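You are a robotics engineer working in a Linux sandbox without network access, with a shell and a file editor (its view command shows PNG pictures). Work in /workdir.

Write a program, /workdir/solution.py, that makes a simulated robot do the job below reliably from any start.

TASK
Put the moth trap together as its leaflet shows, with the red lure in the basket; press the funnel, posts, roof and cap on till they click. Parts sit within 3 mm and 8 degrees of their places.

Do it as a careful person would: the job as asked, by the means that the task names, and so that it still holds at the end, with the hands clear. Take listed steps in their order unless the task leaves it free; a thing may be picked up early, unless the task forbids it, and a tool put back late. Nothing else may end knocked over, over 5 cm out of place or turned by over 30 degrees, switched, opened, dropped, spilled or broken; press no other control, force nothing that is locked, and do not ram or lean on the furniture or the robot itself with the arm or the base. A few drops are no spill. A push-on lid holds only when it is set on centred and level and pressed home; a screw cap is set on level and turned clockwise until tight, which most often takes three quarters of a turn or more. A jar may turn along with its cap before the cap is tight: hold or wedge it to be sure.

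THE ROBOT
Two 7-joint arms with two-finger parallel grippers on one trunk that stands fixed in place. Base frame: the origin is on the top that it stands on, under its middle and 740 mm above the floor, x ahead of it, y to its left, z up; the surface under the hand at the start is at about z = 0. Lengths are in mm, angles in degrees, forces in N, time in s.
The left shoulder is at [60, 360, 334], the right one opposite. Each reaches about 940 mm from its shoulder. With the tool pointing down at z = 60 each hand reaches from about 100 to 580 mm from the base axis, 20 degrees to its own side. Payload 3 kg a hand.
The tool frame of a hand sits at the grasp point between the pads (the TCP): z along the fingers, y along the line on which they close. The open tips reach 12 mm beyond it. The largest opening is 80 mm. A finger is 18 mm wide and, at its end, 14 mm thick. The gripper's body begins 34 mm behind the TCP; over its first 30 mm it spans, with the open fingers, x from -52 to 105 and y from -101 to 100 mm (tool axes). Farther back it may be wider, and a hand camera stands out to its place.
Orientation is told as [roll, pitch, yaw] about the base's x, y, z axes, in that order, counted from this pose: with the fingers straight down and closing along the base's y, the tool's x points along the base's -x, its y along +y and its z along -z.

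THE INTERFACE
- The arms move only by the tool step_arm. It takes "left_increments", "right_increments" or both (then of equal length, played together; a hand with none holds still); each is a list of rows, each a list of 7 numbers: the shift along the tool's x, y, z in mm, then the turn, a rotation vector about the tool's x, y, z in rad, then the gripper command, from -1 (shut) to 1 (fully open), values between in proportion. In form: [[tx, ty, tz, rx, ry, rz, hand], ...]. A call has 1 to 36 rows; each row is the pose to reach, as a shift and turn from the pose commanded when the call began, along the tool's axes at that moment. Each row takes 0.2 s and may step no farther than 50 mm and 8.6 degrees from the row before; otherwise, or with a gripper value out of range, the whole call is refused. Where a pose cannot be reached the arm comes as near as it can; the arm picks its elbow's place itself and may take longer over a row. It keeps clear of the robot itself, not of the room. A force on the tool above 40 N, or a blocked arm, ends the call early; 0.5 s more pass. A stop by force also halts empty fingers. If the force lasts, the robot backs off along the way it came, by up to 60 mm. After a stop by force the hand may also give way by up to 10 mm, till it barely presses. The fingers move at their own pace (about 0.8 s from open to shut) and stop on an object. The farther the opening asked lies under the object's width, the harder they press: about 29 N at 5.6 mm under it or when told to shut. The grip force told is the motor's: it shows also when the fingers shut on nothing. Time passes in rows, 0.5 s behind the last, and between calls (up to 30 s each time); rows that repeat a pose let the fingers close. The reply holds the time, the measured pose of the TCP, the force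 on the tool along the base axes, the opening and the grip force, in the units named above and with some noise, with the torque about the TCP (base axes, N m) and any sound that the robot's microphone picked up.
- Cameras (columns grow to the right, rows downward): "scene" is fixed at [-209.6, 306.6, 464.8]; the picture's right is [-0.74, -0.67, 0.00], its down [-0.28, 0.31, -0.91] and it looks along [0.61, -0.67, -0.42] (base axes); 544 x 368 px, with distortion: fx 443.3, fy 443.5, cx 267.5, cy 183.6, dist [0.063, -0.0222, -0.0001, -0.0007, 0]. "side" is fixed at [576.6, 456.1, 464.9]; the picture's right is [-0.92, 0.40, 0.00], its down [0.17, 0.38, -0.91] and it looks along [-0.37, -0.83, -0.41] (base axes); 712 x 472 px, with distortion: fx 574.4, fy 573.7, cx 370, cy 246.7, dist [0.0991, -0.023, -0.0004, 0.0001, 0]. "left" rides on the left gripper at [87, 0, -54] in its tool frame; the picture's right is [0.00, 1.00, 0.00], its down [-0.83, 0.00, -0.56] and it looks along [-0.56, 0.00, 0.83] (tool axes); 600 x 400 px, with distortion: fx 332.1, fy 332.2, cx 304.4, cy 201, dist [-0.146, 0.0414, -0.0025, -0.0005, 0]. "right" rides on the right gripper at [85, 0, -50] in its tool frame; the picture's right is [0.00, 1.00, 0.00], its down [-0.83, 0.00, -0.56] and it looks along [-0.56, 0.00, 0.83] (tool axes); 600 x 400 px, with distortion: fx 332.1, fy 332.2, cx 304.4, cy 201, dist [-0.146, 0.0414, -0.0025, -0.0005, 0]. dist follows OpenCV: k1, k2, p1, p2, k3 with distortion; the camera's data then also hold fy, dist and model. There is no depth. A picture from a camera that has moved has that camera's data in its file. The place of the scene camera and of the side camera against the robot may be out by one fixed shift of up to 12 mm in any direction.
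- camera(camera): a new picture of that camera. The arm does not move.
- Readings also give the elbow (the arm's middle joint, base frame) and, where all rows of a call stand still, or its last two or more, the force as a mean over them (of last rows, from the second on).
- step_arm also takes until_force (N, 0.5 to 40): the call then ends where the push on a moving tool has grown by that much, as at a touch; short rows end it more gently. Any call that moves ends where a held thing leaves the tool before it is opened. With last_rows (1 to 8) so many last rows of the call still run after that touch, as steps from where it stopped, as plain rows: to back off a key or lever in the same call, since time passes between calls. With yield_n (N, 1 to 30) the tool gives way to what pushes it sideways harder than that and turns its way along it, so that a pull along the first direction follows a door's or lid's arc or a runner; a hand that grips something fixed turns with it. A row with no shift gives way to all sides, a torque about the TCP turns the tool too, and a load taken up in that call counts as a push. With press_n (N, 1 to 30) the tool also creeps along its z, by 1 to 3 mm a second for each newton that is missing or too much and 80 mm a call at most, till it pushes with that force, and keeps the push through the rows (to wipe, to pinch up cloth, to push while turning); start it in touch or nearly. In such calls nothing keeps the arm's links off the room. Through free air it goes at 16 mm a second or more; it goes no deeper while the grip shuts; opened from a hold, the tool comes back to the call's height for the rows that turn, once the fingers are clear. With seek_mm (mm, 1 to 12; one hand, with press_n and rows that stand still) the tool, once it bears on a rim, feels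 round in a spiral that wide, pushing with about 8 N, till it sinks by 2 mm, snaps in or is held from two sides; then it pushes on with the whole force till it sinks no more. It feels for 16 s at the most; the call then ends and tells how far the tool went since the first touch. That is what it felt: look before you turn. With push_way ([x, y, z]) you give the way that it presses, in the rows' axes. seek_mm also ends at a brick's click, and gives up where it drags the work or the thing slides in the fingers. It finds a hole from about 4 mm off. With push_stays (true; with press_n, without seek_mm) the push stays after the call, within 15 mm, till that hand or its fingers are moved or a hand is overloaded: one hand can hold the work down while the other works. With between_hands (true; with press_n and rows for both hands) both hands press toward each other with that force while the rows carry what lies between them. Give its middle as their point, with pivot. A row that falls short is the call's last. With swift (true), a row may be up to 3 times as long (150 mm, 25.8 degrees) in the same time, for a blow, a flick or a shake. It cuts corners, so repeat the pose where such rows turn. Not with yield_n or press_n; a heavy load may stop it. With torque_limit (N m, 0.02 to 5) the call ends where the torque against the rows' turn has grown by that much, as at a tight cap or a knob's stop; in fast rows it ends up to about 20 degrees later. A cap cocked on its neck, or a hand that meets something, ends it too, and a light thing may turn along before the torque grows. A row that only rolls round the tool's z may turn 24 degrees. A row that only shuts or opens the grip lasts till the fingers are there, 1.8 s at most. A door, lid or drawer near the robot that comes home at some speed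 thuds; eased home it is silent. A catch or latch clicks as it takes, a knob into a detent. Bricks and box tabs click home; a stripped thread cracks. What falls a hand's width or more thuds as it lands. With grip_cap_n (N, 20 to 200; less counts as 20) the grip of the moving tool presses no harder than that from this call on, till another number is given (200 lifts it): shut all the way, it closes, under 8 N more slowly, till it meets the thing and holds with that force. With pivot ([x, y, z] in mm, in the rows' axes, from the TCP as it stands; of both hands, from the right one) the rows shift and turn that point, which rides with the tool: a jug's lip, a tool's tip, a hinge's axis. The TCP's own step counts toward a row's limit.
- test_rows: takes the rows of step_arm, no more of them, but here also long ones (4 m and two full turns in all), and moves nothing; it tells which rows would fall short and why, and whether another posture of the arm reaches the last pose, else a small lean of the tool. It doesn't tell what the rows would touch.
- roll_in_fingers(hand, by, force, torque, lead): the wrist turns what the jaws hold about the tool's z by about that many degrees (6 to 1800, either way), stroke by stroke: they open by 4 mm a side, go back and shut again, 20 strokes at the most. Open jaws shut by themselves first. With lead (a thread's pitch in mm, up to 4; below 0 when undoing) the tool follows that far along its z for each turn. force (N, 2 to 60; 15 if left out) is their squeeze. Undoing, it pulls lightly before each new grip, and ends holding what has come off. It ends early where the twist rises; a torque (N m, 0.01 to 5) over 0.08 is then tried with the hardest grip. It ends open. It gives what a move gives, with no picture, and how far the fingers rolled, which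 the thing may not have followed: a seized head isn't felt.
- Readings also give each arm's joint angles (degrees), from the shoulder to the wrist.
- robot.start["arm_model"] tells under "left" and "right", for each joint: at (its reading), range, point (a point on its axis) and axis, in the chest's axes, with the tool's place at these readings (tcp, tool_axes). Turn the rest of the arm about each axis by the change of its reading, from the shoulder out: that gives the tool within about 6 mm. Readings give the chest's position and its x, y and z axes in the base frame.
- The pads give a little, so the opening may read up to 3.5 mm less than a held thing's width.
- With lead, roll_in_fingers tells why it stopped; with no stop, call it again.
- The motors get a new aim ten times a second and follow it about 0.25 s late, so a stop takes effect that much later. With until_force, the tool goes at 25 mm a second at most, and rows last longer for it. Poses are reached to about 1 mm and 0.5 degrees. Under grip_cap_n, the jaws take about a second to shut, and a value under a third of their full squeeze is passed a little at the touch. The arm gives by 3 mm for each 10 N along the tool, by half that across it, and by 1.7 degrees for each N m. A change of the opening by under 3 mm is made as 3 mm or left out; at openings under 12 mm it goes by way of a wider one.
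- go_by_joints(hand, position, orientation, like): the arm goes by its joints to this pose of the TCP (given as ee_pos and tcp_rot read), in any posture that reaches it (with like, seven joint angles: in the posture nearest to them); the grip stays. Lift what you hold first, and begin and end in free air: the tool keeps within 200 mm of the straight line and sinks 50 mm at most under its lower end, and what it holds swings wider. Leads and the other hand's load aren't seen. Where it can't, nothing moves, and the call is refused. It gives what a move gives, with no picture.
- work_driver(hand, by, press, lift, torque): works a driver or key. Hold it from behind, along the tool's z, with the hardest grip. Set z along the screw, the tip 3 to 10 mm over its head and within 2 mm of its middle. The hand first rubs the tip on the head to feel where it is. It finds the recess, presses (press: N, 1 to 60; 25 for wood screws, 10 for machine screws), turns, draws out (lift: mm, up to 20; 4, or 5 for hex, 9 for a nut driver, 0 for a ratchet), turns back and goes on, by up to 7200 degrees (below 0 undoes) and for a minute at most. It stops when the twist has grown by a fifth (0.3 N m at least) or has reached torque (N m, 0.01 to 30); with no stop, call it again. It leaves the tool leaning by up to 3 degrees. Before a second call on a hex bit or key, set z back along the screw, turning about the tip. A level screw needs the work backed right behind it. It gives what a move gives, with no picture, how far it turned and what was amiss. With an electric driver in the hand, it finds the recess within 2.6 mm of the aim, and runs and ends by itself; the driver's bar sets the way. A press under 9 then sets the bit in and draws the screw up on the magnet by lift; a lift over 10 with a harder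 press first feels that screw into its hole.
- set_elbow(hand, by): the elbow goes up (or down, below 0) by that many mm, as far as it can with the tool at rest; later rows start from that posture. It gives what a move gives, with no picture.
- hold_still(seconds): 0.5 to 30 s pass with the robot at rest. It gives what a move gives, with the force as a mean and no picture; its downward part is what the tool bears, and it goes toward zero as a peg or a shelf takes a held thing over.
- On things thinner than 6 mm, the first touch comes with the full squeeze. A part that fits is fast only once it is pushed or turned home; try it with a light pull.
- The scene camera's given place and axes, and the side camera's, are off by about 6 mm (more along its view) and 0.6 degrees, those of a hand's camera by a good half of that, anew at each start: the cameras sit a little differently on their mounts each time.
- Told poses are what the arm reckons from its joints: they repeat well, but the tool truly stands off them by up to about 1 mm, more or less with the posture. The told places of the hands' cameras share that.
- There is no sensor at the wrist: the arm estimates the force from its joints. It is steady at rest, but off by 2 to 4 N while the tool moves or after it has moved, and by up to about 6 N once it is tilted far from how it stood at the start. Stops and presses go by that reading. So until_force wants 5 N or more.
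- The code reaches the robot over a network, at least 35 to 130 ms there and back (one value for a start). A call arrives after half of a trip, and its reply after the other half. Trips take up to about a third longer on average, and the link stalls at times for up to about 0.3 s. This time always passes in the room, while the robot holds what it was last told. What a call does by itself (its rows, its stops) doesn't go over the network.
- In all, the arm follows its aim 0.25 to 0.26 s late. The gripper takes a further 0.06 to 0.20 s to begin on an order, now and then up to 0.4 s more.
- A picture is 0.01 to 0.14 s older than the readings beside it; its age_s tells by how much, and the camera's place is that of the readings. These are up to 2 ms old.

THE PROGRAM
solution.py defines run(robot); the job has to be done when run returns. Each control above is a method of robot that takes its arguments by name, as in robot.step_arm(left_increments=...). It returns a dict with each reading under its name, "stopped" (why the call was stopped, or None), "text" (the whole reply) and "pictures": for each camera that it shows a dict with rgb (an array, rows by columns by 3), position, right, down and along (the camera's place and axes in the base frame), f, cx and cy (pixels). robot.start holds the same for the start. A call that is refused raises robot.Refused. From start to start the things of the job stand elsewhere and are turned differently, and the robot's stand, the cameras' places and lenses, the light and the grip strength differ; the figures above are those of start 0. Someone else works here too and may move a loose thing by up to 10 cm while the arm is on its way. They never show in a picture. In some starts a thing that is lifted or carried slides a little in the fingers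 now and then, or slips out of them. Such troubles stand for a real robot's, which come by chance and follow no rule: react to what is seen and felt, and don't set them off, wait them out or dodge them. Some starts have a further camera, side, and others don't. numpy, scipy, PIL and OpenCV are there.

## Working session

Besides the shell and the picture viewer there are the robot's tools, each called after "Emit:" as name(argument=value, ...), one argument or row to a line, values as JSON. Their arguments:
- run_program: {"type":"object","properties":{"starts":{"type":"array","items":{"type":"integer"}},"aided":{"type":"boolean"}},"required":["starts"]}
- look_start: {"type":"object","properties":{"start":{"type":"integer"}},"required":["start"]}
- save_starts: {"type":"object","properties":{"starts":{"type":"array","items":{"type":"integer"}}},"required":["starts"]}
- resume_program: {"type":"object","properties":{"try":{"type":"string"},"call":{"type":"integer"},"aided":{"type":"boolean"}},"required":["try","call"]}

Start 0 reads:
clock: 0.0
left_ee_pos: [600.0, -112.3, 287.8]
left_tcp_rot: [0.0, 0.0, 0.0]
left_contact_force: [0.0, 0.0, 0.0]
left_wrist_torque: [-0.01, 0.0, -0.01]
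left_opening: 80.0
left_grip_force: 0.1
left_joint angles: [38.4, 33.0, 3.7, 77.9, -2.1, 69.2, 42.3]
left_elbow: [244.9, 206.1, 554.1]
right_ee_pos: [348.2, -476.3, 273.8]
right_tcp_rot: [-0.1, 0.0, 0.1]
right_contact_force: [0.0, 0.0, 0.1]
right_wrist_torque: [-0.02, -0.01, -0.01]
right_opening: 80.0
right_grip_force: 0.0
right_joint angles: [1.9, -43.7, -24.9, 163.8, -20.1, 58.6, -6.0]
right_elbow: [-103.0, -400.0, 614.0]
chest position: [-0.1, -0.1, 334.0]
chest axes: [[1.0, 0.0, 0.0], [0.0, 1.0, 0.0], [0.0, 0.0, 1.0]]
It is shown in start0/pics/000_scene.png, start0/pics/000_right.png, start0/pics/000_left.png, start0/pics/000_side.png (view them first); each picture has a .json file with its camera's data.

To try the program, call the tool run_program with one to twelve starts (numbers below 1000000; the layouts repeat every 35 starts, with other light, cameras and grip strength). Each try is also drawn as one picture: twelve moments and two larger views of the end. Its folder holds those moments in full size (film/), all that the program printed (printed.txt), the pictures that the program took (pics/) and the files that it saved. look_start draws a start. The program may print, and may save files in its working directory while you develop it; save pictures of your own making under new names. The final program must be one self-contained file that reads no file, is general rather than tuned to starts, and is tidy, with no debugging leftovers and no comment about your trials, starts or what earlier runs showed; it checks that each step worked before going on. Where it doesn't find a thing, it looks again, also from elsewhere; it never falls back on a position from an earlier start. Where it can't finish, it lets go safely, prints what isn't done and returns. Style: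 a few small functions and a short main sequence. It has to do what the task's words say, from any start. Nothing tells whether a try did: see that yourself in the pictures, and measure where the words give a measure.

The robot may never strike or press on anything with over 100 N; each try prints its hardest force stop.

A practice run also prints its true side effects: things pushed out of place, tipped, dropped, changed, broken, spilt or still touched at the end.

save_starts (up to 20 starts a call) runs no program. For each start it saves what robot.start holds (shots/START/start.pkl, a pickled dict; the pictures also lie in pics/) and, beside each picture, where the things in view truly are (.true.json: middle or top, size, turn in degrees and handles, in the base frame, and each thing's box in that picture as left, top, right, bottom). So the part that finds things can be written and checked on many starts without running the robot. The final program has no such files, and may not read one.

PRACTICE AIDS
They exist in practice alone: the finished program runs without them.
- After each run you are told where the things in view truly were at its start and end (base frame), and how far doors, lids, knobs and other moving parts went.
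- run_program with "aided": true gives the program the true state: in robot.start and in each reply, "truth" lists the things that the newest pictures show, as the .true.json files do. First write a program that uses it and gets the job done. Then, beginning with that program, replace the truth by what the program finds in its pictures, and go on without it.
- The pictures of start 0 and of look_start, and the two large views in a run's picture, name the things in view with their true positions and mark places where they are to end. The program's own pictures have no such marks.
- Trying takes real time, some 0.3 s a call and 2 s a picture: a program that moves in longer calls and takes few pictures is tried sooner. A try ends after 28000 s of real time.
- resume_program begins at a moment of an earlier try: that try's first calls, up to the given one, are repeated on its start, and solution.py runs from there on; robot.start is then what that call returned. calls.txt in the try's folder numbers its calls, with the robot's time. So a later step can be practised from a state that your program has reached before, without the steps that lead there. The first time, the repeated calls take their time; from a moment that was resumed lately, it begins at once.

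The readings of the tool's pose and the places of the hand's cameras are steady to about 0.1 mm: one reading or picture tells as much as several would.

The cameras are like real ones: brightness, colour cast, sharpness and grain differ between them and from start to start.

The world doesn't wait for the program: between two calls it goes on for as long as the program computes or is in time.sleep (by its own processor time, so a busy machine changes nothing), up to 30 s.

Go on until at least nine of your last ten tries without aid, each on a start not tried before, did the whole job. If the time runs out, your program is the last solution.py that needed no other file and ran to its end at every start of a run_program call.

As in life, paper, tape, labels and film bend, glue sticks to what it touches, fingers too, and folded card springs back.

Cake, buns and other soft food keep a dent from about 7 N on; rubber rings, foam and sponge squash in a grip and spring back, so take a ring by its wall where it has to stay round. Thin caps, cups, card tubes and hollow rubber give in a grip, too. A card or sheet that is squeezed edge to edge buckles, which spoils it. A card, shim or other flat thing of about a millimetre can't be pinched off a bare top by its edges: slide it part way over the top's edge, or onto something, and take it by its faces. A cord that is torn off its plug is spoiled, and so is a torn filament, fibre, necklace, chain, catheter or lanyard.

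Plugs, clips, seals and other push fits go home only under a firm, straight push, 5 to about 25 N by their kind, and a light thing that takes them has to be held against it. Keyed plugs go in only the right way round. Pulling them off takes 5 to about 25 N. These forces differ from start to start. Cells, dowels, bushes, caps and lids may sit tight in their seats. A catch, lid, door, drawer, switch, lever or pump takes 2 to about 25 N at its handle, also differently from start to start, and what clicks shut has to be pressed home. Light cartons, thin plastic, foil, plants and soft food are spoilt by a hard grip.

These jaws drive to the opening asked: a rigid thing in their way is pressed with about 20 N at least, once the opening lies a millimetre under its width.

```bash
cd /workdir; ls -laR . | head -50; cat start0/pics/*.json; nproc; python3 -V
```

```text
.:
total 16
drwxr-xr-x  4 agent agent 4096 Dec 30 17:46 .
drwxr-xr-x 22 root  root  4096 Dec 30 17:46 ..
drwxr-xr-x  2 agent agent 4096 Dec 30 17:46 pics
drwxr-xr-x  3 agent agent 4096 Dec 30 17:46 start0

./pics:
total 8
drwxr-xr-x 2 agent agent 4096 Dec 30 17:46 .
drwxr-xr-x 4 agent agent 4096 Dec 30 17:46 ..

./start0:
total 12
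drwxr-xr-x 3 agent agent 4096 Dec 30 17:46 .
drwxr-xr-x 4 agent agent 4096 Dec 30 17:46 ..
drwxr-xr-x 2 agent agent 4096 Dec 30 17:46 pics

./start0/pics:
total 1292
drwxr-xr-x 2 agent agent   4096 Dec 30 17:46 .
drwxr-xr-x 3 agent agent   4096 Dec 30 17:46 ..
-rw-r--r-- 1 agent agent    272 Jan  1  1970 000_left.json
-rw-r--r-- 1 agent agent 254867 Jan  1  1970 000_left.png
-rw-r--r-- 1 agent agent    274 Jan  1  1970 000_right.json
-rw-r--r-- 1 agent agent 244465 Jan  1  1970 000_right.png
-rw-r--r-- 1 agent agent    276 Jan  1  1970 000_scene.json
-rw-r--r-- 1 agent agent 280922 Jan  1  1970 000_scene.png
-rw-r--r-- 1 agent agent    272 Jan  1  1970 000_side.json
-rw-r--r-- 1 agent agent 509800 Jan  1  1970 000_side.png
{"position": [512.9, -111.7, 340.9], "right": [0.0013, 1.0, 0.0004], "down": [0.8265, -0.0012, 0.563], "along": [0.5629, -0.0004, -0.8265], "f": 332.1, "cx": 304.4, "cy": 201.0, "fy": 332.2, "dist": [-0.146, 0.0414, -0.0025, -0.0005, 0], "model": "radial", "age_s": 0.042}{"position": [263.7, -476.0, 323.5], "right": [-0.0005, 1.0, -0.0018], "down": [0.8261, 0.0014, 0.5636], "along": [0.5637, -0.0012, -0.8261], "f": 332.1, "cx": 304.4, "cy": 201.0, "fy": 332.2, "dist": [-0.146, 0.0414, -0.0025, -0.0005, 0], "model": "radial", "age_s": 0.045}{"position": [-209.6, 306.6, 464.8], "right": [-0.7381, -0.6747, 0.0], "down": [-0.2822, 0.3087, -0.9083], "along": [0.6128, -0.6705, -0.4182], "f": 443.3, "cx": 267.5, "cy": 183.6, "fy": 443.5, "dist": [0.063, -0.0222, -0.0001, -0.0007, 0], "model": "radial", "age_s": 0.072}{"position": [576.6, 456.1, 464.9], "right": [-0.9157, 0.402, 0.0], "down": [0.1655, 0.3771, -0.9112], "along": [-0.3663, -0.8344, -0.4119], "f": 574.4, "cx": 370.0, "cy": 246.7, "fy": 573.7, "dist": [0.0991, -0.023, -0.0004, 0.0001, 0], "model":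 "radial", "age_s": 0.074}2
Python 3.13.15
```

View /workdir/start0/pics/000_scene.png

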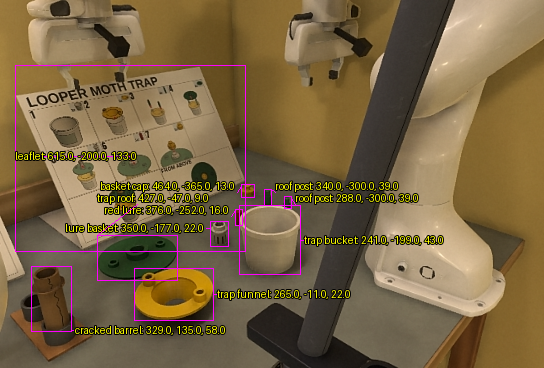

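View /workdir/start0/pics/000_right.png

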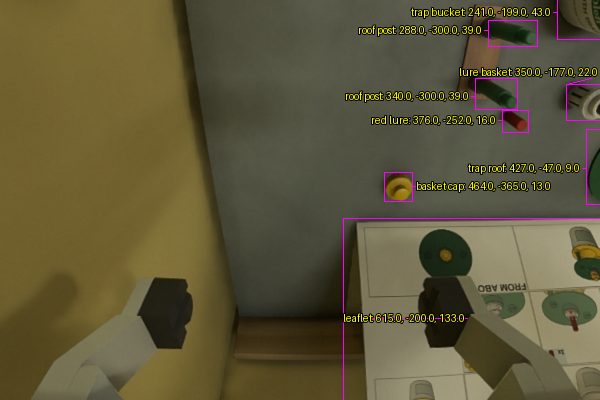

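View /workdir/start0/pics/000_left.png

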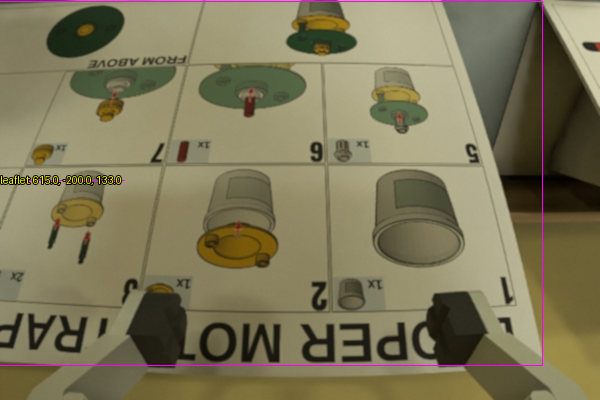

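View /workdir/start0/pics/000_side.png

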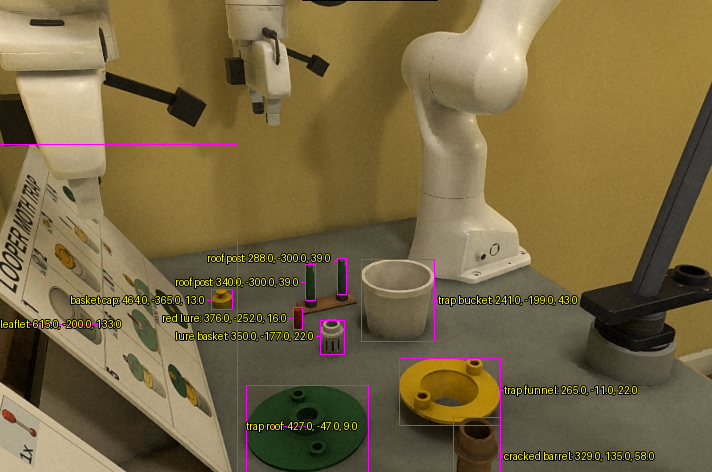

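Emit:
save_starts(
  starts=[0,1,2,3,4,5,6,7,8,9,10,11,12,13,14,15,16,17,18,19],
)

```text
shots/0: start.pkl, pics/000_scene.true.json, pics/000_right.true.json, pics/000_left.true.json, pics/000_side.true.json
shots/1: start.pkl, pics/000_scene.true.json, pics/000_right.true.json, pics/000_left.true.json, pics/000_side.true.json
shots/2: start.pkl, pics/000_scene.true.json, pics/000_right.true.json, pics/000_left.true.json, pics/000_side.true.json
shots/3: start.pkl, pics/000_scene.true.json, pics/000_right.true.json, pics/000_left.true.json, pics/000_side.true.json
shots/4: start.pkl, pics/000_scene.true.json, pics/000_right.true.json, pics/000_left.true.json, pics/000_side.true.json
shots/5: start.pkl, pics/000_scene.true.json, pics/000_right.true.json, pics/000_left.true.json, pics/000_side.true.json
shots/6: start.pkl, pics/000_scene.true.json, pics/000_right.true.json, pics/000_left.true.json, pics/000_side.true.json
shots/7: start.pkl, pics/000_scene.true.json, pics/000_right.true.json, pics/000_left.true.json, pics/000_side.true.json
shots/8: start.pkl, pics/000_scene.true.json, pics/000_right.true.json, pics/000_left.true.json, pics/000_side.true.json
shots/9: start.pkl, pics/000_scene.true.json, pics/000_right.true.json, pics/000_left.true.json, pics/000_side.true.json
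shots/10: start.pkl, pics/000_scene.true.json, pics/000_right.true.json, pics/000_left.true.json, pics/000_side.true.json
shots/11: start.pkl, pics/000_scene.true.json, pics/000_right.true.json, pics/000_left.true.json, pics/000_side.true.json
shots/12: start.pkl, pics/000_scene.true.json, pics/000_right.true.json, pics/000_left.true.json, pics/000_side.true.json
shots/13: start.pkl, pics/000_scene.true.json, pics/000_right.true.json, pics/000_left.true.json, pics/000_side.true.json
shots/14: start.pkl, pics/000_scene.true.json, pics/000_right.true.json, pics/000_left.true.json, pics/000_side.true.json
shots/15: start.pkl, pics/000_scene.true.json, pics/000_right.true.json, pics/000_left.true.json, pics/000_side.true.json
shots/16: start.pkl, pics/000_scene.true.json, pics/000_right.true.json, pics/000_left.true.json, pics/000_side.true.json
shots/17: start.pkl, pics/000_scene.true.json, pics/000_right.true.json, pics/000_left.true.json, pics/000_side.true.json
shots/18: start.pkl, pics/000_scene.true.json, pics/000_right.true.json, pics/000_left.true.json, pics/000_side.true.json
shots/19: start.pkl, pics/000_scene.true.json, pics/000_right.true.json, pics/000_left.true.json, pics/000_side.true.json
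```

```bash
cd /workdir; ls -R shots | head -40; cat shots/0/pics/*scene.true.json; python3 -c "
import pickle
d=pickle.load(open('shots/0/start.pkl','rb'))
for k,v in d.items():
    if k=='pictures':
        for c,p in v.items(): print(c,{a:(b if a!='rgb' else b.shape) for a,b in p.items()})
    else: print(k,v)
"; pip list 2>/dev/null; free -g
```

```text
shots:
0
1
10
11
12
13
14
15
16
17
18
19
2
3
4
5
6
7
8
9

shots/0:
pics
start.pkl

shots/0/pics:
000_left.json
000_left.png
000_left.true.json
000_right.json
000_right.png
000_right.true.json
000_scene.json
000_scene.png
000_scene.true.json
000_side.json
000_side.png
000_side.true.json

{"time_s": 0.0, "things": [{"name": "trap bucket", "centre": [241.0, -199.0, 43.0], "size": [105.0, 105.0, 85.0], "yaw": 17.0, "tilt": 0, "foot_top_z": [0.0, 85.0], "box": [239, 205, 300, 274]}, {"name": "lure basket", "centre": [350.0, -177.0, 22.0], "size": [32.0, 32.0, 43.0], "yaw": 113.0, "tilt": 0, "foot_top_z": [0.0, 43.0], "box": [210, 221, 228, 246]}, {"name": "red lure", "centre": [376.0, -252.0, 16.0], "size": [12.0, 12.0, 32.0], "yaw": -115.0, "tilt": 0, "foot_top_z": [0.0, 32.0], "box": [235, 209, 242, 225]}, {"name": "trap funnel", "centre": [265.0, -11.0, 22.0], "size": [116.0, 116.0, 43.0], "yaw": 19.0, "tilt": 0, "foot_top_z": [0.0, 43.0], "box": [134, 268, 213, 320]}, {"name": "roof post", "centre": [288.0, -300.0, 39.0], "size": [14.0, 14.0, 70.0], "yaw": -90.0, "tilt": 0, "foot_top_z": [4.0, 74.0], "box": [284, 196, 291, 208]}, {"name": "roof post", "centre": [340.0, -300.0, 39.0], "size": [14.0, 14.0, 70.0], "yaw": -90.0, "tilt": 0, "foot_top_z": [4.0, 74.0], "box": [264, 189, 271, 205]}, {"name": "trap roof", "centre": [427.0, -47.0, 9.0], "size": [136.0, 136.0, 17.0], "yaw": -94.0, "tilt": 0, "foot_top_z": [0.0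, 17.0], "box": [97, 235, 177, 280]}, {"name": "basket cap", "centre": [464.0, -365.0, 13.0], "size": [31.0, 31.0, 25.0], "yaw": 59.0, "tilt": 0, "foot_top_z": [0.0, 25.0], "box": [241, 184, 254, 197]}, {"name": "leaflet", "centre": [615.0, -200.0, 133.0], "size": [420.0, 193.0, 265.0], "yaw": -90.0, "tilt": 0, "foot_top_z": [0.0, 265.0], "box": [15, 65, 245, 251]}, {"name": "cracked barrel", "centre": [329.0, 135.0, 58.0], "size": [39.0, 39.0, 106.0], "yaw": -90.0, "tilt": 0, "foot_top_z": [5.0, 111.0], "box": [31, 266, 71, 331]}]}stopped None
text clock: 0.0
left_ee_pos: [600.0, -112.3, 287.8]
left_tcp_rot: [0.0, 0.0, 0.0]
left_contact_force: [0.0, 0.0, 0.0]
left_wrist_torque: [-0.01, 0.0, -0.01]
left_opening: 80.0
left_grip_force: 0.1
left_joint angles: [38.4, 33.0, 3.7, 77.9, -2.1, 69.2, 42.3]
left_elbow: [244.9, 206.1, 554.1]
right_ee_pos: [348.2, -476.3, 273.8]
right_tcp_rot: [-0.1, 0.0, 0.1]
right_contact_force: [0.0, 0.0, 0.1]
right_wrist_torque: [-0.02, -0.01, -0.01]
right_opening: 80.0
right_grip_force: 0.0
right_joint angles: [1.9, -43.7, -24.9, 163.8, -20.1, 58.6, -6.0]
right_elbow: [-103.0, -400.0, 614.0]
chest position: [-0.1, -0.1, 334.0]
chest axes: [[1.0, 0.0, 0.0], [0.0, 1.0, 0.0], [0.0, 0.0, 1.0]]
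clock 0.0
left_ee_pos [600.0, -112.3, 287.8]
left_tcp_rot [0.0, 0.0, 0.0]
left_contact_force [0.0, 0.0, 0.0]
left_wrist_torque [-0.01, 0.0, -0.01]
left_opening 80.0
left_grip_force 0.1
left_joint angles [38.4, 33.0, 3.7, 77.9, -2.1, 69.2, 42.3]
left_elbow [244.9, 206.1, 554.1]
right_ee_pos [348.2, -476.3, 273.8]
right_tcp_rot [-0.1, 0.0, 0.1]
right_contact_force [0.0, 0.0, 0.1]
right_wrist_torque [-0.02, -0.01, -0.01]
right_opening 80.0
right_grip_force 0.0
right_joint angles [1.9, -43.7, -24.9, 163.8, -20.1, 58.6, -6.0]
right_elbow [-103.0, -400.0, 614.0]
chest position [-0.1, -0.1, 334.0]
chest axes [[1.0, 0.0, 0.0], [0.0, 1.0, 0.0], [0.0, 0.0, 1.0]]
scene {'position': array([-209.6,  306.6,  464.8]), 'right': array([-0.7381, -0.6747,  0.    ]), 'down': array([-0.2822,  0.3087, -0.9083]), 'along': array([ 0.6128, -0.6705, -0.4182]), 'f': 443.3, 'cx': 267.5, 'cy': 183.6, 'fy': 443.5, 'dist': array([ 0.063 , -0.0222, -0.0001, -0.0007,  0.    ]), 'model': 'radial', 'age_s': 0.072, 'rgb': (368, 544, 3)}
right {'position': array([ 263.7, -476. ,  323.5]), 'right': array([-5.0e-04,  1.0e+00, -1.8e-03]), 'down': array([0.8261, 0.0014, 0.5636]), 'along': array([ 0.5637, -0.0012, -0.8261]), 'f': 332.1, 'cx': 304.4, 'cy': 201.0, 'fy': 332.2, 'dist': array([-0.146 ,  0.0414, -0.0025, -0.0005,  0.    ]), 'model': 'radial', 'age_s': 0.045, 'rgb': (400, 600, 3)}
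left {'position': array([ 512.9, -111.7,  340.9]), 'right': array([1.3e-03, 1.0e+00, 4.0e-04]), 'down': array([ 0.8265, -0.0012,  0.563 ]), 'along': array([ 5.629e-01, -4.000e-04, -8.265e-01]), 'f': 332.1, 'cx': 304.4, 'cy': 201.0, 'fy': 332.2, 'dist': array([-0.146 ,  0.0414, -0.0025, -0.0005,  0.    ]), 'model': 'radial', 'age_s': 0.042, 'rgb': (400, 600, 3)}
side {'position': array([576.6, 456.1, 464.9]), 'right': array([-0.9157,  0.402 ,  0.    ]), 'down': array([ 0.1655,  0.3771, -0.9112]), 'along': array([-0.3663, -0.8344, -0.4119]), 'f': 574.4, 'cx': 370.0, 'cy': 246.7, 'fy': 573.7, 'dist': array([ 0.0991, -0.023 , -0.0004,  0.0001,  0.    ]), 'model': 'radial', 'age_s': 0.074, 'rgb': (472, 712, 3)}
arm_model {'left': {'at': [38.45, 32.95, 3.68, 77.93, -2.12, 69.17, 42.27], 'range': [[-164.0, 164.0], [-99.0, 99.0], [-164.0, 164.0], [6.0, 174.0], [-164.0, 164.0], [-33.0, 179.0], [-209.0, 119.0]], 'point': [[60.0, 360.0, 0.0], [60.0, 360.0, 0.0], [194.6, 253.1, 265.2], [245.4, 206.0, 220.4], [534.7, -52.9, 161.0], [534.7, -52.9, 161.0], [599.8, -112.2, 54.1]], 'axis': [[0.0, 0.0, -1.0], [0.6218, 0.7832, 0.0], [-0.426, 0.3382, -0.8391], [0.6626, 0.7481, -0.0349], [-0.6914, 0.629, 0.3553], [0.6728, 0.7398, -0.0003], [0.0, 0.0003, 1.0]], 'slides': [False, False, False, False, False, False, False], 'tcp': [599.8, -112.2, -45.9], 'tool_axes': [[-1.0, 0.0004, 0.0], [0.0004, 1.0, -0.0004], [0.0, -0.0003, -1.0]]}, 'right': {'at': [1.9, -43.66, -24.89, 163.8, -20.05, 58.62, -6.0], 'range': [[-164.0, 164.0], [-99.0, 99.0], [-164.0, 164.0], [6.0, 174.0], [-164.0, 164.0], [-33.0, 179.0], [-209.0, 119.0]], 'point': [[60.0, -360.0, 0.0], [60.0, -360.0, 0.0], [-158.1, -367.2, 228.6], [-102.8, -400.1, 280.3], [260.6, -466.6, 146.9], [260.6, -466.6, 146.9], [348.2, -475.9, 40.0]], 'axis':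 [[0.0, 0.0, 1.0], [-0.0332, 0.9995, 0.0], [-0.6901, -0.0229, 0.7234], [0.2743, 0.9167, 0.2906], [0.8495, -0.0893, -0.52], [0.1031, 0.9947, -0.0024], [0.0006, -0.0025, -1.0]], 'slides': [False, False, False, False, False, False, False], 'tcp': [348.3, -476.2, -60.0], 'tool_axes': [[-1.0, -0.0014, -0.0006], [-0.0014, 1.0, -0.0025], [0.0006, -0.0025, -1.0]]}}
               total        used        free      shared  buff/cache   available
Mem:               3           0           3           0           0           3
Swap:              0           0           0
```

Emit:
save_starts(
  starts=[20,21,22,23,24,25,26,27,28,29,30,31,32,33,34],
)

```text
shots/20: start.pkl, pics/000_scene.true.json, pics/000_right.true.json, pics/000_left.true.json, pics/000_side.true.json
shots/21: start.pkl, pics/000_scene.true.json, pics/000_right.true.json, pics/000_left.true.json, pics/000_side.true.json
shots/22: start.pkl, pics/000_scene.true.json, pics/000_right.true.json, pics/000_left.true.json, pics/000_side.true.json
shots/23: start.pkl, pics/000_scene.true.json, pics/000_right.true.json, pics/000_left.true.json, pics/000_side.true.json
shots/24: start.pkl, pics/000_scene.true.json, pics/000_right.true.json, pics/000_left.true.json, pics/000_side.true.json
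shots/25: start.pkl, pics/000_scene.true.json, pics/000_right.true.json, pics/000_left.true.json, pics/000_side.true.json
shots/26: start.pkl, pics/000_scene.true.json, pics/000_right.true.json, pics/000_left.true.json, pics/000_side.true.json
shots/27: start.pkl, pics/000_scene.true.json, pics/000_right.true.json, pics/000_left.true.json, pics/000_side.true.json
shots/28: start.pkl, pics/000_scene.true.json, pics/000_right.true.json, pics/000_left.true.json, pics/000_side.true.json
shots/29: start.pkl, pics/000_scene.true.json, pics/000_right.true.json, pics/000_left.true.json, pics/000_side.true.json
shots/30: start.pkl, pics/000_scene.true.json, pics/000_right.true.json, pics/000_left.true.json, pics/000_side.true.json
shots/31: start.pkl, pics/000_scene.true.json, pics/000_right.true.json, pics/000_left.true.json, pics/000_side.true.json
shots/32: start.pkl, pics/000_scene.true.json, pics/000_right.true.json, pics/000_left.true.json, pics/000_side.true.json
shots/33: start.pkl, pics/000_scene.true.json, pics/000_right.true.json, pics/000_left.true.json, pics/000_side.true.json
shots/34: start.pkl, pics/000_scene.true.json, pics/000_right.true.json, pics/000_left.true.json, pics/000_side.true.json
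```

```bash
cd /workdir; python3 -c "
import json,glob,pickle
for s in range(35):
    T={}
    for f in glob.glob(f'shots/{s}/pics/*.true.json'):
        for t in json.load(open(f))['things']:
            T[(t['name'],tuple(t['centre']))]=t
    d=pickle.load(open(f'shots/{s}/start.pkl','rb'))
    print('==',s,list(d['pictures']),d['left_ee_pos'],d['left_tcp_rot'],d['right_ee_pos'],d['right_tcp_rot'],d['chest position'])
    for k in sorted(T):
        t=T[k]; print('   ',t['name'],[int(x) for x in t['centre']],[int(x) for x in t['size']],t['yaw'],t['tilt'] or '')
" > truth_all.txt; head -130 truth_all.txt; python3 -c "
import cv2,scipy,numpy,PIL; print(cv2.__version__,scipy.__version__,numpy.__version__)"
```

```text
== 0 ['scene', 'right', 'left', 'side'] [600.0, -112.3, 287.8] [0.0, 0.0, 0.0] [348.2, -476.3, 273.8] [-0.1, 0.0, 0.1] [-0.1, -0.1, 334.0]
    basket cap [464, -365, 13] [31, 31, 25] 59.0 
    cracked barrel [329, 135, 58] [39, 39, 106] -90.0 
    leaflet [615, -200, 133] [420, 193, 265] -90.0 
    lure basket [350, -177, 22] [32, 32, 43] 113.0 
    red lure [376, -252, 16] [12, 12, 32] -115.0 
    roof post [288, -300, 39] [14, 14, 70] -90.0 
    roof post [340, -300, 39] [14, 14, 70] -90.0 
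    trap bucket [241, -199, 43] [105, 105, 85] 17.0 
    trap funnel [265, -11, 22] [116, 116, 43] 19.0 
    trap roof [427, -47, 9] [136, 136, 17] -94.0 
== 1 ['scene', 'right', 'left', 'side'] [634.1, -3.6, 351.2] [0.0, 0.0, 0.0] [326.2, -486.3, 344.2] [-0.1, 0.1, 0.0] [0.2, -0.1, 334.1]
    basket cap [260, -414, 13] [31, 31, 25] 101.0 
    leaflet [563, 320, 133] [420, 193, 265] -90.0 
    leaflet [565, -200, 133] [420, 193, 265] -90.0 
    lure basket [226, -145, 22] [32, 32, 43] 175.0 
    red lure [368, -323, 16] [12, 12, 32] 43.0 
    roof post [238, -300, 39] [14, 14, 70] -90.0 
    roof post [290, -300, 39] [14, 14, 70] -90.0 
    trap bucket [329, -187, 43] [105, 105, 85] 92.0 
    trap funnel [78, -163, 22] [116, 116, 43] 41.0 
    trap roof [338, -16, 9] [136, 136, 17] -92.0 
== 2 ['scene', 'right', 'left', 'side'] [550.7, -99.5, 270.3] [0.0, -0.1, 0.0] [458.6, -491.1, 315.5] [0.0, 0.0, 0.0] [-0.0, -0.2, 334.0]
    basket cap [201, -233, 13] [31, 31, 25] -15.0 
    cracked barrel [279, 135, 58] [39, 39, 106] -90.0 
    leaflet [565, -200, 133] [420, 193, 265] -90.0 
    lure basket [144, -461, 22] [32, 32, 43] -30.0 
    red lure [280, -467, 16] [12, 12, 32] -21.0 
    roof post [238, -300, 39] [14, 14, 70] -90.0 
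    roof post [290, -300, 39] [14, 14, 70] -90.0 
    trap bucket [307, -203, 43] [105, 105, 85] 13.0 
    trap funnel [140, 16, 22] [116, 116, 43] -64.0 
    trap roof [379, -26, 9] [136, 136, 17] -89.0 
== 3 ['scene', 'right', 'left', 'side'] [570.6, -90.8, 334.7] [0.0, 0.1, 0.0] [337.5, -484.3, 306.5] [0.1, 0.0, -0.2] [-0.1, -0.1, 334.0]
    basket cap [293, -138, 13] [31, 31, 25] -143.0 
    cracked barrel [329, 135, 58] [39, 39, 106] -90.0 
    leaflet [621, -207, 133] [420, 193, 265] -90.0 
    lure basket [358, -449, 22] [32, 32, 43] -26.0 
    red lure [237, -313, 16] [12, 12, 32] 39.0 
    roof post [288, -300, 39] [14, 14, 70] -90.0 
    roof post [340, -300, 39] [14, 14, 70] -90.0 
    trap bucket [409, -207, 43] [105, 105, 85] 41.0 
    trap funnel [163, -111, 22] [116, 116, 43] -80.0 
    trap roof [398, 1, 9] [136, 136, 17] -101.0 
== 4 ['scene', 'right', 'left', 'side'] [606.2, -6.8, 363.7] [-0.1, -0.1, 0.0] [316.5, -410.5, 377.6] [0.0, 0.0, 0.0] [-0.2, 0.1, 334.1]
    basket cap [248, -427, 13] [31, 31, 25] -157.0 
    leaflet [615, -150, 133] [420, 193, 265] -90.0 
    lure basket [454, -420, 22] [32, 32, 43] 123.0 
    red lure [438, -266, 16] [12, 12, 32] 61.0 
    roof post [288, -250, 39] [14, 14, 70] -90.0 
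    roof post [340, -250, 39] [14, 14, 70] -90.0 
    trap bucket [317, -159, 43] [105, 105, 85] -85.0 
    trap funnel [251, 41, 22] [116, 116, 43] -157.0 
    trap roof [427, 3, 9] [136, 136, 17] -97.0 
== 5 ['scene', 'right', 'left', 'side'] [536.5, -42.6, 351.4] [0.0, 0.0, 0.0] [348.6, -537.0, 318.4] [0.0, 0.1, 0.0] [-0.1, 0.0, 334.1]
    basket cap [444, -289, 13] [31, 31, 25] -74.0 
    cracked barrel [329, 85, 58] [39, 39, 106] -90.0 
    hand sprayer [354, 269, 79] [197, 106, 158] -90.0 
    leaflet [613, 270, 133] [420, 193, 265] -90.0 
    leaflet [616, -252, 133] [420, 193, 265] -90.0 
    lure basket [424, -347, 22] [32, 32, 43] 41.0 
    red lure [254, -471, 16] [12, 12, 32] 168.0 
    roof post [288, -350, 39] [14, 14, 70] -90.0 
    roof post [340, -350, 39] [14, 14, 70] -90.0 
    trap bucket [252, -55, 43] [105, 105, 85] 177.0 
    trap funnel [192, -231, 22] [116, 116, 43] 41.0 
    trap roof [432, -110, 9] [136, 136, 17] -90.0 
== 6 ['scene', 'right', 'left', 'side'] [485.3, -16.7, 369.8] [0.0, 0.0, 0.1] [363.7, -426.2, 325.3] [-0.1, -0.1, 0.0] [-0.0, 0.0, 334.1]
    basket cap [289, -322, 13] [31, 31, 25] 96.0 
    cracked barrel [329, 185, 58] [39, 39, 106] -90.0 
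    dosing cup [354, 370, 185] [50, 50, 41] -90.0 
    leaflet [618, -160, 133] [420, 193, 265] -89.0 
    lure basket [257, -147, 22] [32, 32, 43] -1.0 
    red lure [401, -300, 16] [12, 12, 32] 55.0 
    roof post [288, -250, 39] [14, 14, 70] -90.0 
    roof post [340, -250, 39] [14, 14, 70] -90.0 
    trap bucket [374, -164, 43] [105, 105, 85] -12.0 
    trap funnel [158, 4, 22] [116, 116, 43] 36.0 
    trap roof [382, 16, 9] [136, 136, 17] 125.0 
== 7 ['scene', 'right', 'left', 'side'] [592.1, -27.8, 342.9] [0.0, 0.0, 0.1] [352.8, -410.4, 351.2] [0.0, 0.0, 0.1] [0.0, 0.2, 334.0]
    basket cap [395, -430, 13] [31, 31, 25] 178.0 
    leaflet [565, -150, 133] [420, 193, 265] -90.0 
    lure basket [376, -241, 22] [32, 32, 43] -167.0 
    red lure [273, -417, 16] [12, 12, 32] -177.0 
    roof post [238, -250, 39] [14, 14, 70] -90.0 
    roof post [290, -250, 39] [14, 14, 70] -90.0 
    trap bucket [182, -161, 43] [105, 105, 85] -171.0 
    trap funnel [182, -7, 22] [116, 116, 43] -13.0 
    trap roof [354, -51, 9] [136, 136, 17] -72.0 
== 8 ['scene', 'right', 'left', 'side'] [485.0, -11.9, 290.3] [0.0, 0.0, 0.1] [397.5, -404.0, 347.1] [0.0, 0.0, 0.1] [0.0, -0.1, 334.0]
    basket cap [373, -307, 13] [31, 31, 25] 21.0 
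    cracked barrel [329, 185, 58] [39, 39, 106] -90.0 
    dosing cup [354, 370, 185] [50, 50, 41] -90.0 
    hand sprayer [354, 369, 79] [197, 106, 158] -90.0 
    leaflet [616, -147, 133] [420, 193, 265] -90.0 
    lock ring [354, 370, 159] [55, 55, 26] -90.0 
    lure basket [389, -369, 22] [32, 32, 43] -163.0 
    red lure [448, -203, 16] [12, 12, 32] -96.0 
    roof post [288, -250, 39] [14, 14, 70] -90.0 
    roof post [340, -250, 39] [14, 14, 70] -90.0 
    trap bucket [341, -143, 43] [105, 105, 85] -88.0 
    trap funnel [187, -21, 22] [116, 116, 43] -68.0 
    trap roof [398, 18, 9] [136, 136, 17] -67.0 
== 9 ['scene', 'right', 'left', 'side'] [484.9, -17.9, 343.1] [0.0, 0.0, 0.1] [322.3, -412.0, 321.4] [-0.1, 0.0, 0.1] [-0.2, 0.2, 334.1]
    basket cap [386, -548, 13] [31, 31, 25] -117.0 
    cracked barrel [329, -15, 58] [39, 39, 106] -90.0 
    dosing cup [354, 170, 185] [50, 50, 41] -90.0 
    hand sprayer [354, 169, 79] [197, 106, 158] -90.0 
    leaflet [613, 170, 133] [420, 193, 265] -90.0 
    leaflet [620, -348, 133] [420, 193, 265] -91.0 
    lock ring [354, 170, 159] [55, 55, 26] -90.0 
    lure basket [107, -486, 22] [32, 32, 43] -100.0 
    red lure [394, -440, 16] [12, 12, 32] 103.0 
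    roof post [288, -450, 39] [14, 14, 70] -90.0 
    roof post [340, -450, 39] [14, 14, 70] -90.0 
    trap bucket [241, -343, 43] [105, 105, 85] -169.0 
    trap funnel [175, -179, 22] [116, 116, 43] -145.0 
    trap roof [405, -280, 9] [136, 136, 17] -90.0 
== 10 ['scene', 'right', 'left', 'side'] [535.8, -2.5, 361.5] [0.0, 0.0, 0.0] [390.9, -400.5, 305.3] [0.0, 0.0, 0.0] [0.1, 0.1, 333.9]
    basket cap [346, -322, 13] [31, 31, 25] -138.0 
    cracked barrel [329, 185, 58] [39, 39, 106] -90.0 
    dosing cup [354, 370, 185] [50, 50, 41] -90.0 
    leaflet [615, -150, 133] [420, 193, 265] -90.0 
    lure basket [142, -230, 22] [32, 32, 43] 52.0 
    red lure [258, -72, 16] [12, 12, 32] 113.0 
    roof post [288, -250, 39] [14, 14, 70] -90.0 
    roof post [340, -250, 39] [14, 14, 70] -90.0 
    trap bucket [388, -151, 43] [105, 105, 85] 116.0 
    trap funnel [133, -70, 22] [116, 116, 43] 5.0 
    trap roof [336, 34, 9] [136, 136, 17] -84.0 
4.12.0 1.16.1 2.3.5
```

```bash
cd /workdir; sed -n '130,500p' truth_all.txt | grep -v -e "dosing" -e "lock ring" | awk '{printf "%s%s", ($1=="==")?"\n":" |", $0}' | sed -e 's/\[31, 31, 25\]//g; s/\[39, 39, 106\]//g; s/\[420, 193, 265\]//g; s/\[32, 32, 43\]//g; s/\[12, 12, 32\]//g; s/\[14, 14, 70\]//g; s/\[105, 105, 85\]//g; s/\[116, 116, 43\]//g; s/\[136, 136, 17\]//g; s/  */ /g'
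```

```text
 | trap roof [336, 34, 9] -84.0 
== 11 ['scene', 'right', 'left', 'side'] [557.8, -54.5, 343.3] [0.0, -0.1, 0.0] [276.4, -398.7, 378.9] [0.0, 0.0, 0.0] [0.1, -0.2, 334.2] | basket cap [395, -209, 13] -29.0 | cracked barrel [329, 185, 58] -90.0 | leaflet [615, -150, 133] -90.0 | lure basket [361, -399, 22] 114.0 | red lure [341, -342, 16] -146.0 | roof post [288, -250, 39] -90.0 | roof post [340, -250, 39] -90.0 | trap bucket [169, -180, 43] 86.0 | trap funnel [182, -47, 22] -90.0 | trap roof [353, -41, 9] -93.0 
== 12 ['scene', 'right', 'left', 'side'] [547.3, -106.3, 283.3] [0.0, -0.1, 0.1] [349.9, -436.9, 346.7] [0.0, 0.0, 0.1] [-0.0, 0.1, 334.1] | basket cap [416, -346, 13] -138.0 | cracked barrel [329, 185, 58] -90.0 | leaflet [620, -157, 133] -90.0 | lure basket [439, -212, 22] 54.0 | red lure [462, -319, 16] 152.0 | roof post [288, -250, 39] -90.0 | roof post [340, -250, 39] -90.0 | trap bucket [204, -224, 43] 168.0 | trap funnel [251, 13, 22] -172.0 | trap roof [417, -48, 9] -101.0 
== 13 ['scene', 'right', 'left', 'side'] [525.5, 38.5, 342.0] [0.0, 0.0, 0.0] [391.9, -399.7, 275.5] [0.0, 0.0, 0.1] [0.0, 0.1, 334.0] | basket cap [433, -330, 13] -64.0 | cracked barrel [329, 185, 58] -90.0 | leaflet [613, 370, 133] -90.0 | leaflet [615, -150, 133] -90.0 | lure basket [462, -187, 22] 179.0 | red lure [396, -223, 16] 83.0 | roof post [288, -250, 39] -90.0 | roof post [340, -250, 39] -90.0 | trap bucket [337, -145, 43] -86.0 | trap funnel [184, -33, 22] -97.0 | trap roof [398, 9, 9] -80.0 
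== 14 ['scene', 'right', 'left', 'side'] [579.4, -101.3, 337.9] [0.0, 0.0, 0.1] [354.0, -415.0, 291.5] [0.0, 0.0, 0.1] [0.2, 0.2, 334.1] | basket cap [413, -159, 13] -50.0 | cracked barrel [329, 135, 58] -90.0 | leaflet [615, -200, 133] -90.0 | lure basket [195, -224, 22] 14.0 | red lure [443, -271, 16] -26.0 | roof post [288, -300, 39] -90.0 | roof post [340, -300, 39] -90.0 | trap bucket [294, -440, 43] -44.0 | trap funnel [227, -9, 22] 102.0 | trap roof [434, -50, 9] -90.0 
== 15 ['scene', 'right', 'left', 'side'] [646.1, 8.9, 374.7] [0.0, 0.0, 0.1] [338.3, -347.7, 373.6] [0.0, 0.0, 0.1] [0.1, -0.1, 334.0] | basket cap [467, -212, 13] -106.0 | leaflet [615, -150, 133] -90.0 | lure basket [210, -174, 22] -115.0 | red lure [417, -292, 16] 118.0 | roof post [288, -250, 39] -90.0 | roof post [340, -250, 39] -90.0 | trap bucket [309, -150, 43] 175.0 | trap funnel [228, 68, 22] 91.0 | trap roof [414, 8, 9] -85.0 
== 16 ['scene', 'right', 'left', 'side'] [557.1, -47.4, 359.1] [0.0, 0.0, 0.0] [282.6, -394.7, 331.1] [0.0, 0.0, 0.0] [0.2, 0.0, 334.2] | basket cap [371, -352, 13] -55.0 | cracked barrel [329, 185, 58] -90.0 | leaflet [615, -150, 133] -90.0 | lure basket [229, -184, 22] 31.0 | red lure [262, -333, 16] 172.0 | roof post [288, -250, 39] -90.0 | roof post [340, -250, 39] -90.0 | trap bucket [426, -153, 43] 172.0 | trap funnel [230, -63, 22] -155.0 | trap roof [419, 3, 9] -88.0 
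== 17 ['scene', 'right', 'left', 'side'] [485.2, -14.6, 371.1] [0.0, -0.1, 0.0] [332.5, -353.3, 356.0] [0.1, 0.0, 0.0] [0.2, 0.2, 333.9] | basket cap [375, -305, 13] -99.0 | leaflet [565, -149, 133] -90.0 | lure basket [289, -320, 22] -94.0 | red lure [361, -166, 16] -173.0 | roof post [238, -250, 39] -90.0 | roof post [290, -250, 39] -90.0 | trap bucket [211, -136, 43] -66.0 | trap funnel [125, 20, 22] -87.0 | trap roof [366, -67, 9] -92.0 
== 18 ['scene', 'right', 'left', 'side'] [526.0, -88.4, 339.7] [0.0, 0.0, 0.0] [338.6, -445.9, 341.4] [0.0, 0.0, 0.0] [0.1, 0.3, 334.0] | basket cap [441, -198, 13] -36.0 | cracked barrel [329, 135, 58] -90.0 | leaflet [615, -200, 133] -90.0 | lure basket [344, -397, 22] 165.0 | red lure [226, -259, 16] 156.0 | roof post [288, -300, 39] -90.0 | roof post [340, -300, 39] -90.0 | trap bucket [318, -191, 43] -93.0 | trap funnel [204, -11, 22] -44.0 | trap roof [402, -46, 9] -95.0 
== 19 ['scene', 'right', 'left', 'side'] [542.2, -99.2, 329.7] [0.0, 0.0, 0.0] [420.5, -445.2, 348.0] [0.0, 0.0, 0.0] [0.0, -0.1, 334.0] | basket cap [456, -85, 13] 179.0 | cracked barrel [329, 185, 58] -90.0 | leaflet [615, -150, 133] -90.0 | lure basket [207, -369, 22] -160.0 | red lure [371, -74, 16] -119.0 | roof post [288, -250, 39] -90.0 | roof post [340, -250, 39] -90.0 | trap bucket [412, -377, 43] -97.0 | trap funnel [273, -135, 22] 102.0 | trap roof [370, 41, 9] 84.0 
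== 20 ['scene', 'right', 'left', 'side'] [555.0, -71.3, 281.9] [0.0, 0.0, 0.0] [262.5, -408.1, 379.0] [0.0, 0.0, 0.1] [-0.0, 0.1, 334.0] | basket cap [223, -65, 13] 47.0 | cracked barrel [329, 185, 58] -90.0 | leaflet [613, -130, 133] -89.0 | lure basket [228, -165, 22] 40.0 | red lure [162, -121, 16] -11.0 | roof post [288, -250, 39] -90.0 | roof post [340, -250, 39] -90.0 | trap bucket [339, -357, 43] -104.0 | trap funnel [386, 39, 22] 44.0 | trap roof [367, -141, 9] -173.0 
== 21 ['scene', 'right', 'left', 'side'] [526.6, -23.2, 372.0] [0.0, 0.0, 0.1] [372.2, -417.9, 287.7] [0.0, 0.1, 0.3] [-0.0, 0.1, 334.0] | basket cap [245, -322, 13] -172.0 | cracked barrel [329, 185, 58] -90.0 | leaflet [608, -198, 133] -91.0 | lure basket [426, -274, 22] 76.0 | red lure [376, -296, 16] 116.0 | roof post [288, -250, 39] -90.0 | roof post [340, -250, 39] -90.0 | trap bucket [372, -400, 43] 93.0 | trap funnel [129, -39, 22] -103.0 | trap roof [401, 1, 9] -71.0 
== 22 ['scene', 'right', 'left', 'side'] [617.7, -0.1, 321.1] [0.0, 0.0, 0.1] [296.7, -383.7, 378.7] [0.0, 0.0, 0.0] [-0.2, 0.0, 333.9] | basket cap [211, -281, 13] 101.0 | cracked barrel [329, 185, 58] -90.0 | leaflet [613, 370, 133] -90.0 | leaflet [615, -150, 133] -90.0 | lure basket [218, -218, 22] -117.0 | red lure [190, -160, 16] -21.0 | roof post [288, -250, 39] -90.0 | roof post [340, -250, 39] -90.0 | trap bucket [426, -231, 43] -173.0 | trap funnel [277, -118, 22] -179.0 | trap roof [434, 0, 9] -90.0 
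== 23 ['scene', 'right', 'left', 'side'] [554.8, -77.2, 344.1] [0.0, 0.0, 0.1] [331.8, -442.2, 290.6] [0.0, 0.1, 0.0] [0.2, 0.2, 334.1] | basket cap [291, -199, 13] 8.0 | leaflet [619, -165, 133] -89.0 | lure basket [345, -130, 22] -139.0 | red lure [418, -300, 16] -106.0 | roof post [288, -250, 39] -90.0 | roof post [340, -250, 39] -90.0 | trap bucket [258, -380, 43] 64.0 | trap funnel [155, -25, 22] 159.0 | trap roof [394, -1, 9] -65.0 
== 24 ['scene', 'right', 'left', 'side'] [477.2, -89.7, 367.8] [0.0, -0.1, 0.0] [315.1, -406.2, 322.1] [0.0, 0.0, 0.1] [0.0, -0.2, 334.0] | basket cap [305, -375, 13] -19.0 | cracked barrel [329, 185, 58] -90.0 | leaflet [616, -139, 133] -89.0 | lure basket [426, -241, 22] -72.0 | red lure [461, -374, 16] -12.0 | roof post [288, -250, 39] -90.0 | roof post [340, -250, 39] -90.0 | trap bucket [214, -136, 43] 147.0 | trap funnel [191, 18, 22] -9.0 | trap roof [418, -80, 9] -85.0 
== 25 ['scene', 'right', 'left', 'side'] [519.1, -59.9, 312.5] [0.0, 0.0, 0.1] [398.3, -541.4, 294.9] [0.0, 0.0, 0.0] [0.1, 0.0, 333.9] | basket cap [187, -324, 13] 41.0 | cracked barrel [329, 85, 58] -90.0 | hand sprayer [354, 269, 79] [197, 106, 158] -90.0 | leaflet [613, 270, 133] -90.0 | leaflet [615, -250, 133] -90.0 | lure basket [350, -410, 22] -132.0 | red lure [227, -256, 16] -108.0 | roof post [288, -350, 39] -90.0 | roof post [340, -350, 39] -90.0 | trap bucket [323, -263, 43] -80.0 | trap funnel [235, -71, 22] 125.0 | trap roof [434, -49, 9] -89.0 
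== 26 ['scene', 'right', 'left', 'side'] [579.0, -6.7, 313.2] [0.0, 0.0, 0.1] [269.8, -403.2, 356.3] [0.0, 0.0, 0.1] [0.0, 0.1, 334.0] | basket cap [439, -289, 13] 65.0 | cracked barrel [329, 185, 58] -90.0 | leaflet [613, 370, 133] -90.0 | leaflet [615, -150, 133] -90.0 | lure basket [193, -145, 22] -103.0 | red lure [277, -189, 16] -103.0 | roof post [288, -250, 39] -90.0 | roof post [340, -250, 39] -90.0 | trap bucket [266, -340, 43] 161.0 | trap funnel [186, 1, 22] 82.0 | trap roof [430, -48, 9] -89.0 
== 27 ['scene', 'right', 'left', 'side'] [484.1, -28.5, 286.0] [0.0, 0.0, 0.0] [268.0, -404.2, 355.4] [0.0, 0.1, 0.1] [0.1, 0.2, 334.0] | basket cap [206, -247, 13] 163.0 | cracked barrel [329, 185, 58] -90.0 | leaflet [615, -150, 133] -90.0 | lure basket [209, -171, 22] -14.0 | red lure [145, -245, 16] 31.0 | roof post [288, -250, 39] -90.0 | roof post [340, -250, 39] -90.0 | trap bucket [339, -390, 43] 58.0 | trap funnel [250, 47, 22] 41.0 | trap roof [418, 35, 9] -91.0 
== 28 ['scene', 'right', 'left', 'side'] [554.2, -77.5, 352.2] [0.0, 0.0, 0.0] [357.2, -488.0, 379.1] [0.0, 0.0, 0.0] [-0.0, -0.0, 334.1] | basket cap [345, -447, 13] -128.0 | cracked barrel [329, 135, 58] -90.0 | leaflet [613, -209, 133] -89.0 | lure basket [417, -440, 22] 63.0 | red lure [147, -222, 16] -168.0 | roof post [288, -300, 39] -90.0 | roof post [340, -300, 39] -90.0 | trap bucket [430, -243, 43] 106.0 | trap funnel [270, -168, 22] 114.0 | trap roof [238, 12, 9] -90.0 
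== 29 ['scene', 'right', 'left', 'side'] [548.4, -38.8, 378.9] [0.0, 0.0, 0.1] [348.6, -437.5, 348.6] [0.0, 0.1, 0.2] [0.1, -0.1, 334.1] | basket cap [407, -228, 13] 72.0 | cracked barrel [329, 185, 58] -90.0 | leaflet [615, -150, 133] -90.0 | lure basket [226, -195, 22] 150.0 | red lure [115, -246, 16] -39.0 | roof post [288, -250, 39] -90.0 | roof post [340, -250, 39] -90.0 | trap bucket [336, -383, 43] -16.0 | trap funnel [181, 49, 22] -91.0 | trap roof [403, -48, 9] -74.0 
== 30 ['scene', 'right', 'left', 'side'] [532.8, -16.9, 325.7] [0.0, 0.0, 0.0] [442.3, -388.7, 338.5] [0.0, 0.0, 0.1] [-0.1, 0.1, 333.9] | basket cap [352, -357, 13] 60.0 | cracked barrel [329, 185, 58] -90.0 | leaflet [615, -181, 133] -90.0 | lure basket [234, -219, 22] 106.0 | red lure [437, -227, 16] -126.0 | roof post [288, -250, 39] -90.0 | roof post [340, -250, 39] -90.0 | trap bucket [329, -145, 43] -89.0 | trap funnel [213, 60, 22] 163.0 | trap roof [416, 18, 9] -95.0 
== 31 ['scene', 'right', 'left', 'side'] [568.4, -27.8, 300.1] [0.0, -0.1, 0.0] [421.9, -530.6, 325.8] [0.0, 0.0, 0.0] [-0.1, 0.0, 334.2] | basket cap [403, -318, 13] 43.0 | cracked barrel [279, 85, 58] -90.0 | hand sprayer [304, 269, 79] [197, 106, 158] -90.0 | leaflet [563, 270, 133] -90.0 | leaflet [565, -250, 133] -90.0 | lure basket [134, -200, 22] -145.0 | red lure [338, -363, 16] 169.0 | roof post [238, -350, 39] -90.0 | roof post [290, -350, 39] -90.0 | trap bucket [231, -206, 43] 7.0 | trap funnel [159, -22, 22] -30.0 | trap roof [376, -92, 9] -90.0 
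== 32 ['scene', 'right', 'left', 'side'] [590.6, -3.5, 334.1] [0.0, 0.0, 0.0] [413.6, -455.3, 321.7] [0.0, -0.1, 0.0] [0.0, -0.1, 334.0] | basket cap [250, -214, 13] -123.0 | cracked barrel [279, 135, 58] -90.0 | leaflet [563, 320, 133] -90.0 | leaflet [565, -200, 133] -90.0 | lure basket [193, -407, 22] 150.0 | red lure [233, -269, 16] 47.0 | roof post [238, -300, 39] -90.0 | roof post [290, -300, 39] -90.0 | trap bucket [396, -216, 43] 179.0 | trap funnel [23, -148, 22] -99.0 | trap roof [333, -43, 9] -64.0 
== 33 ['scene', 'right', 'left', 'side'] [603.9, -44.0, 288.8] [0.0, 0.0, 0.1] [321.7, -408.3, 319.5] [0.0, 0.0, 0.1] [-0.1, 0.1, 334.0] | basket cap [393, -345, 13] 105.0 | cracked barrel [329, 185, 58] -90.0 | leaflet [615, -150, 133] -90.0 | lure basket [201, -267, 22] 151.0 | red lure [391, -301, 16] 108.0 | roof post [288, -250, 39] -90.0 | roof post [340, -250, 39] -90.0 | trap bucket [351, -148, 43] -90.0 | trap funnel [201, -64, 22] -22.0 | trap roof [371, 73, 9] -95.0 
== 34 ['scene', 'right', 'left', 'side'] [550.8, -103.6, 296.1] [0.0, 0.0, 0.1] [375.8, -394.4, 328.4] [0.0, 0.0, 0.0] [-0.0, -0.0, 334.2] | basket cap [400, -351, 13] 67.0 | cracked barrel [279, 135, 58] -90.0 | leaflet [565, -200, 133] -90.0 | lure basket [271, -110, 22] -99.0 | red lure [246, -335, 16] -39.0 | roof post [238, -300, 39] -90.0 | roof post [290, -300, 39] -90.0 | trap bucket [342, -211, 43] -11.0 | trap funnel [155, -46, 22] -82.0 | trap roof [384, -50, 9] -90.0 
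```

```bash
cd /workdir; mkdir -p v; python3 -c "
import cv2,numpy as np
def sheet(cam,ss,name,w,h,nc):
    ims=[]
    for s in ss:
        im=cv2.imread(f'shots/{s}/pics/000_{cam}.png')
        im=cv2.resize(im,(w,h)) if im is not None else np.zeros((h,w,3),np.uint8)
        cv2.putText(im,str(s),(5,20),0,0.7,(0,0,255),2); ims.append(im)
    rows=[np.hstack(ims[i:i+nc]) for i in range(0,len(ims),nc)]
    cv2.imwrite(name,np.vstack(rows))
sheet('scene',range(1,13),'v/sc1.png',544,368,3)
sheet('side',range(1,13),'v/si1.png',544,368,3)
"
```

```text
(no output)
```

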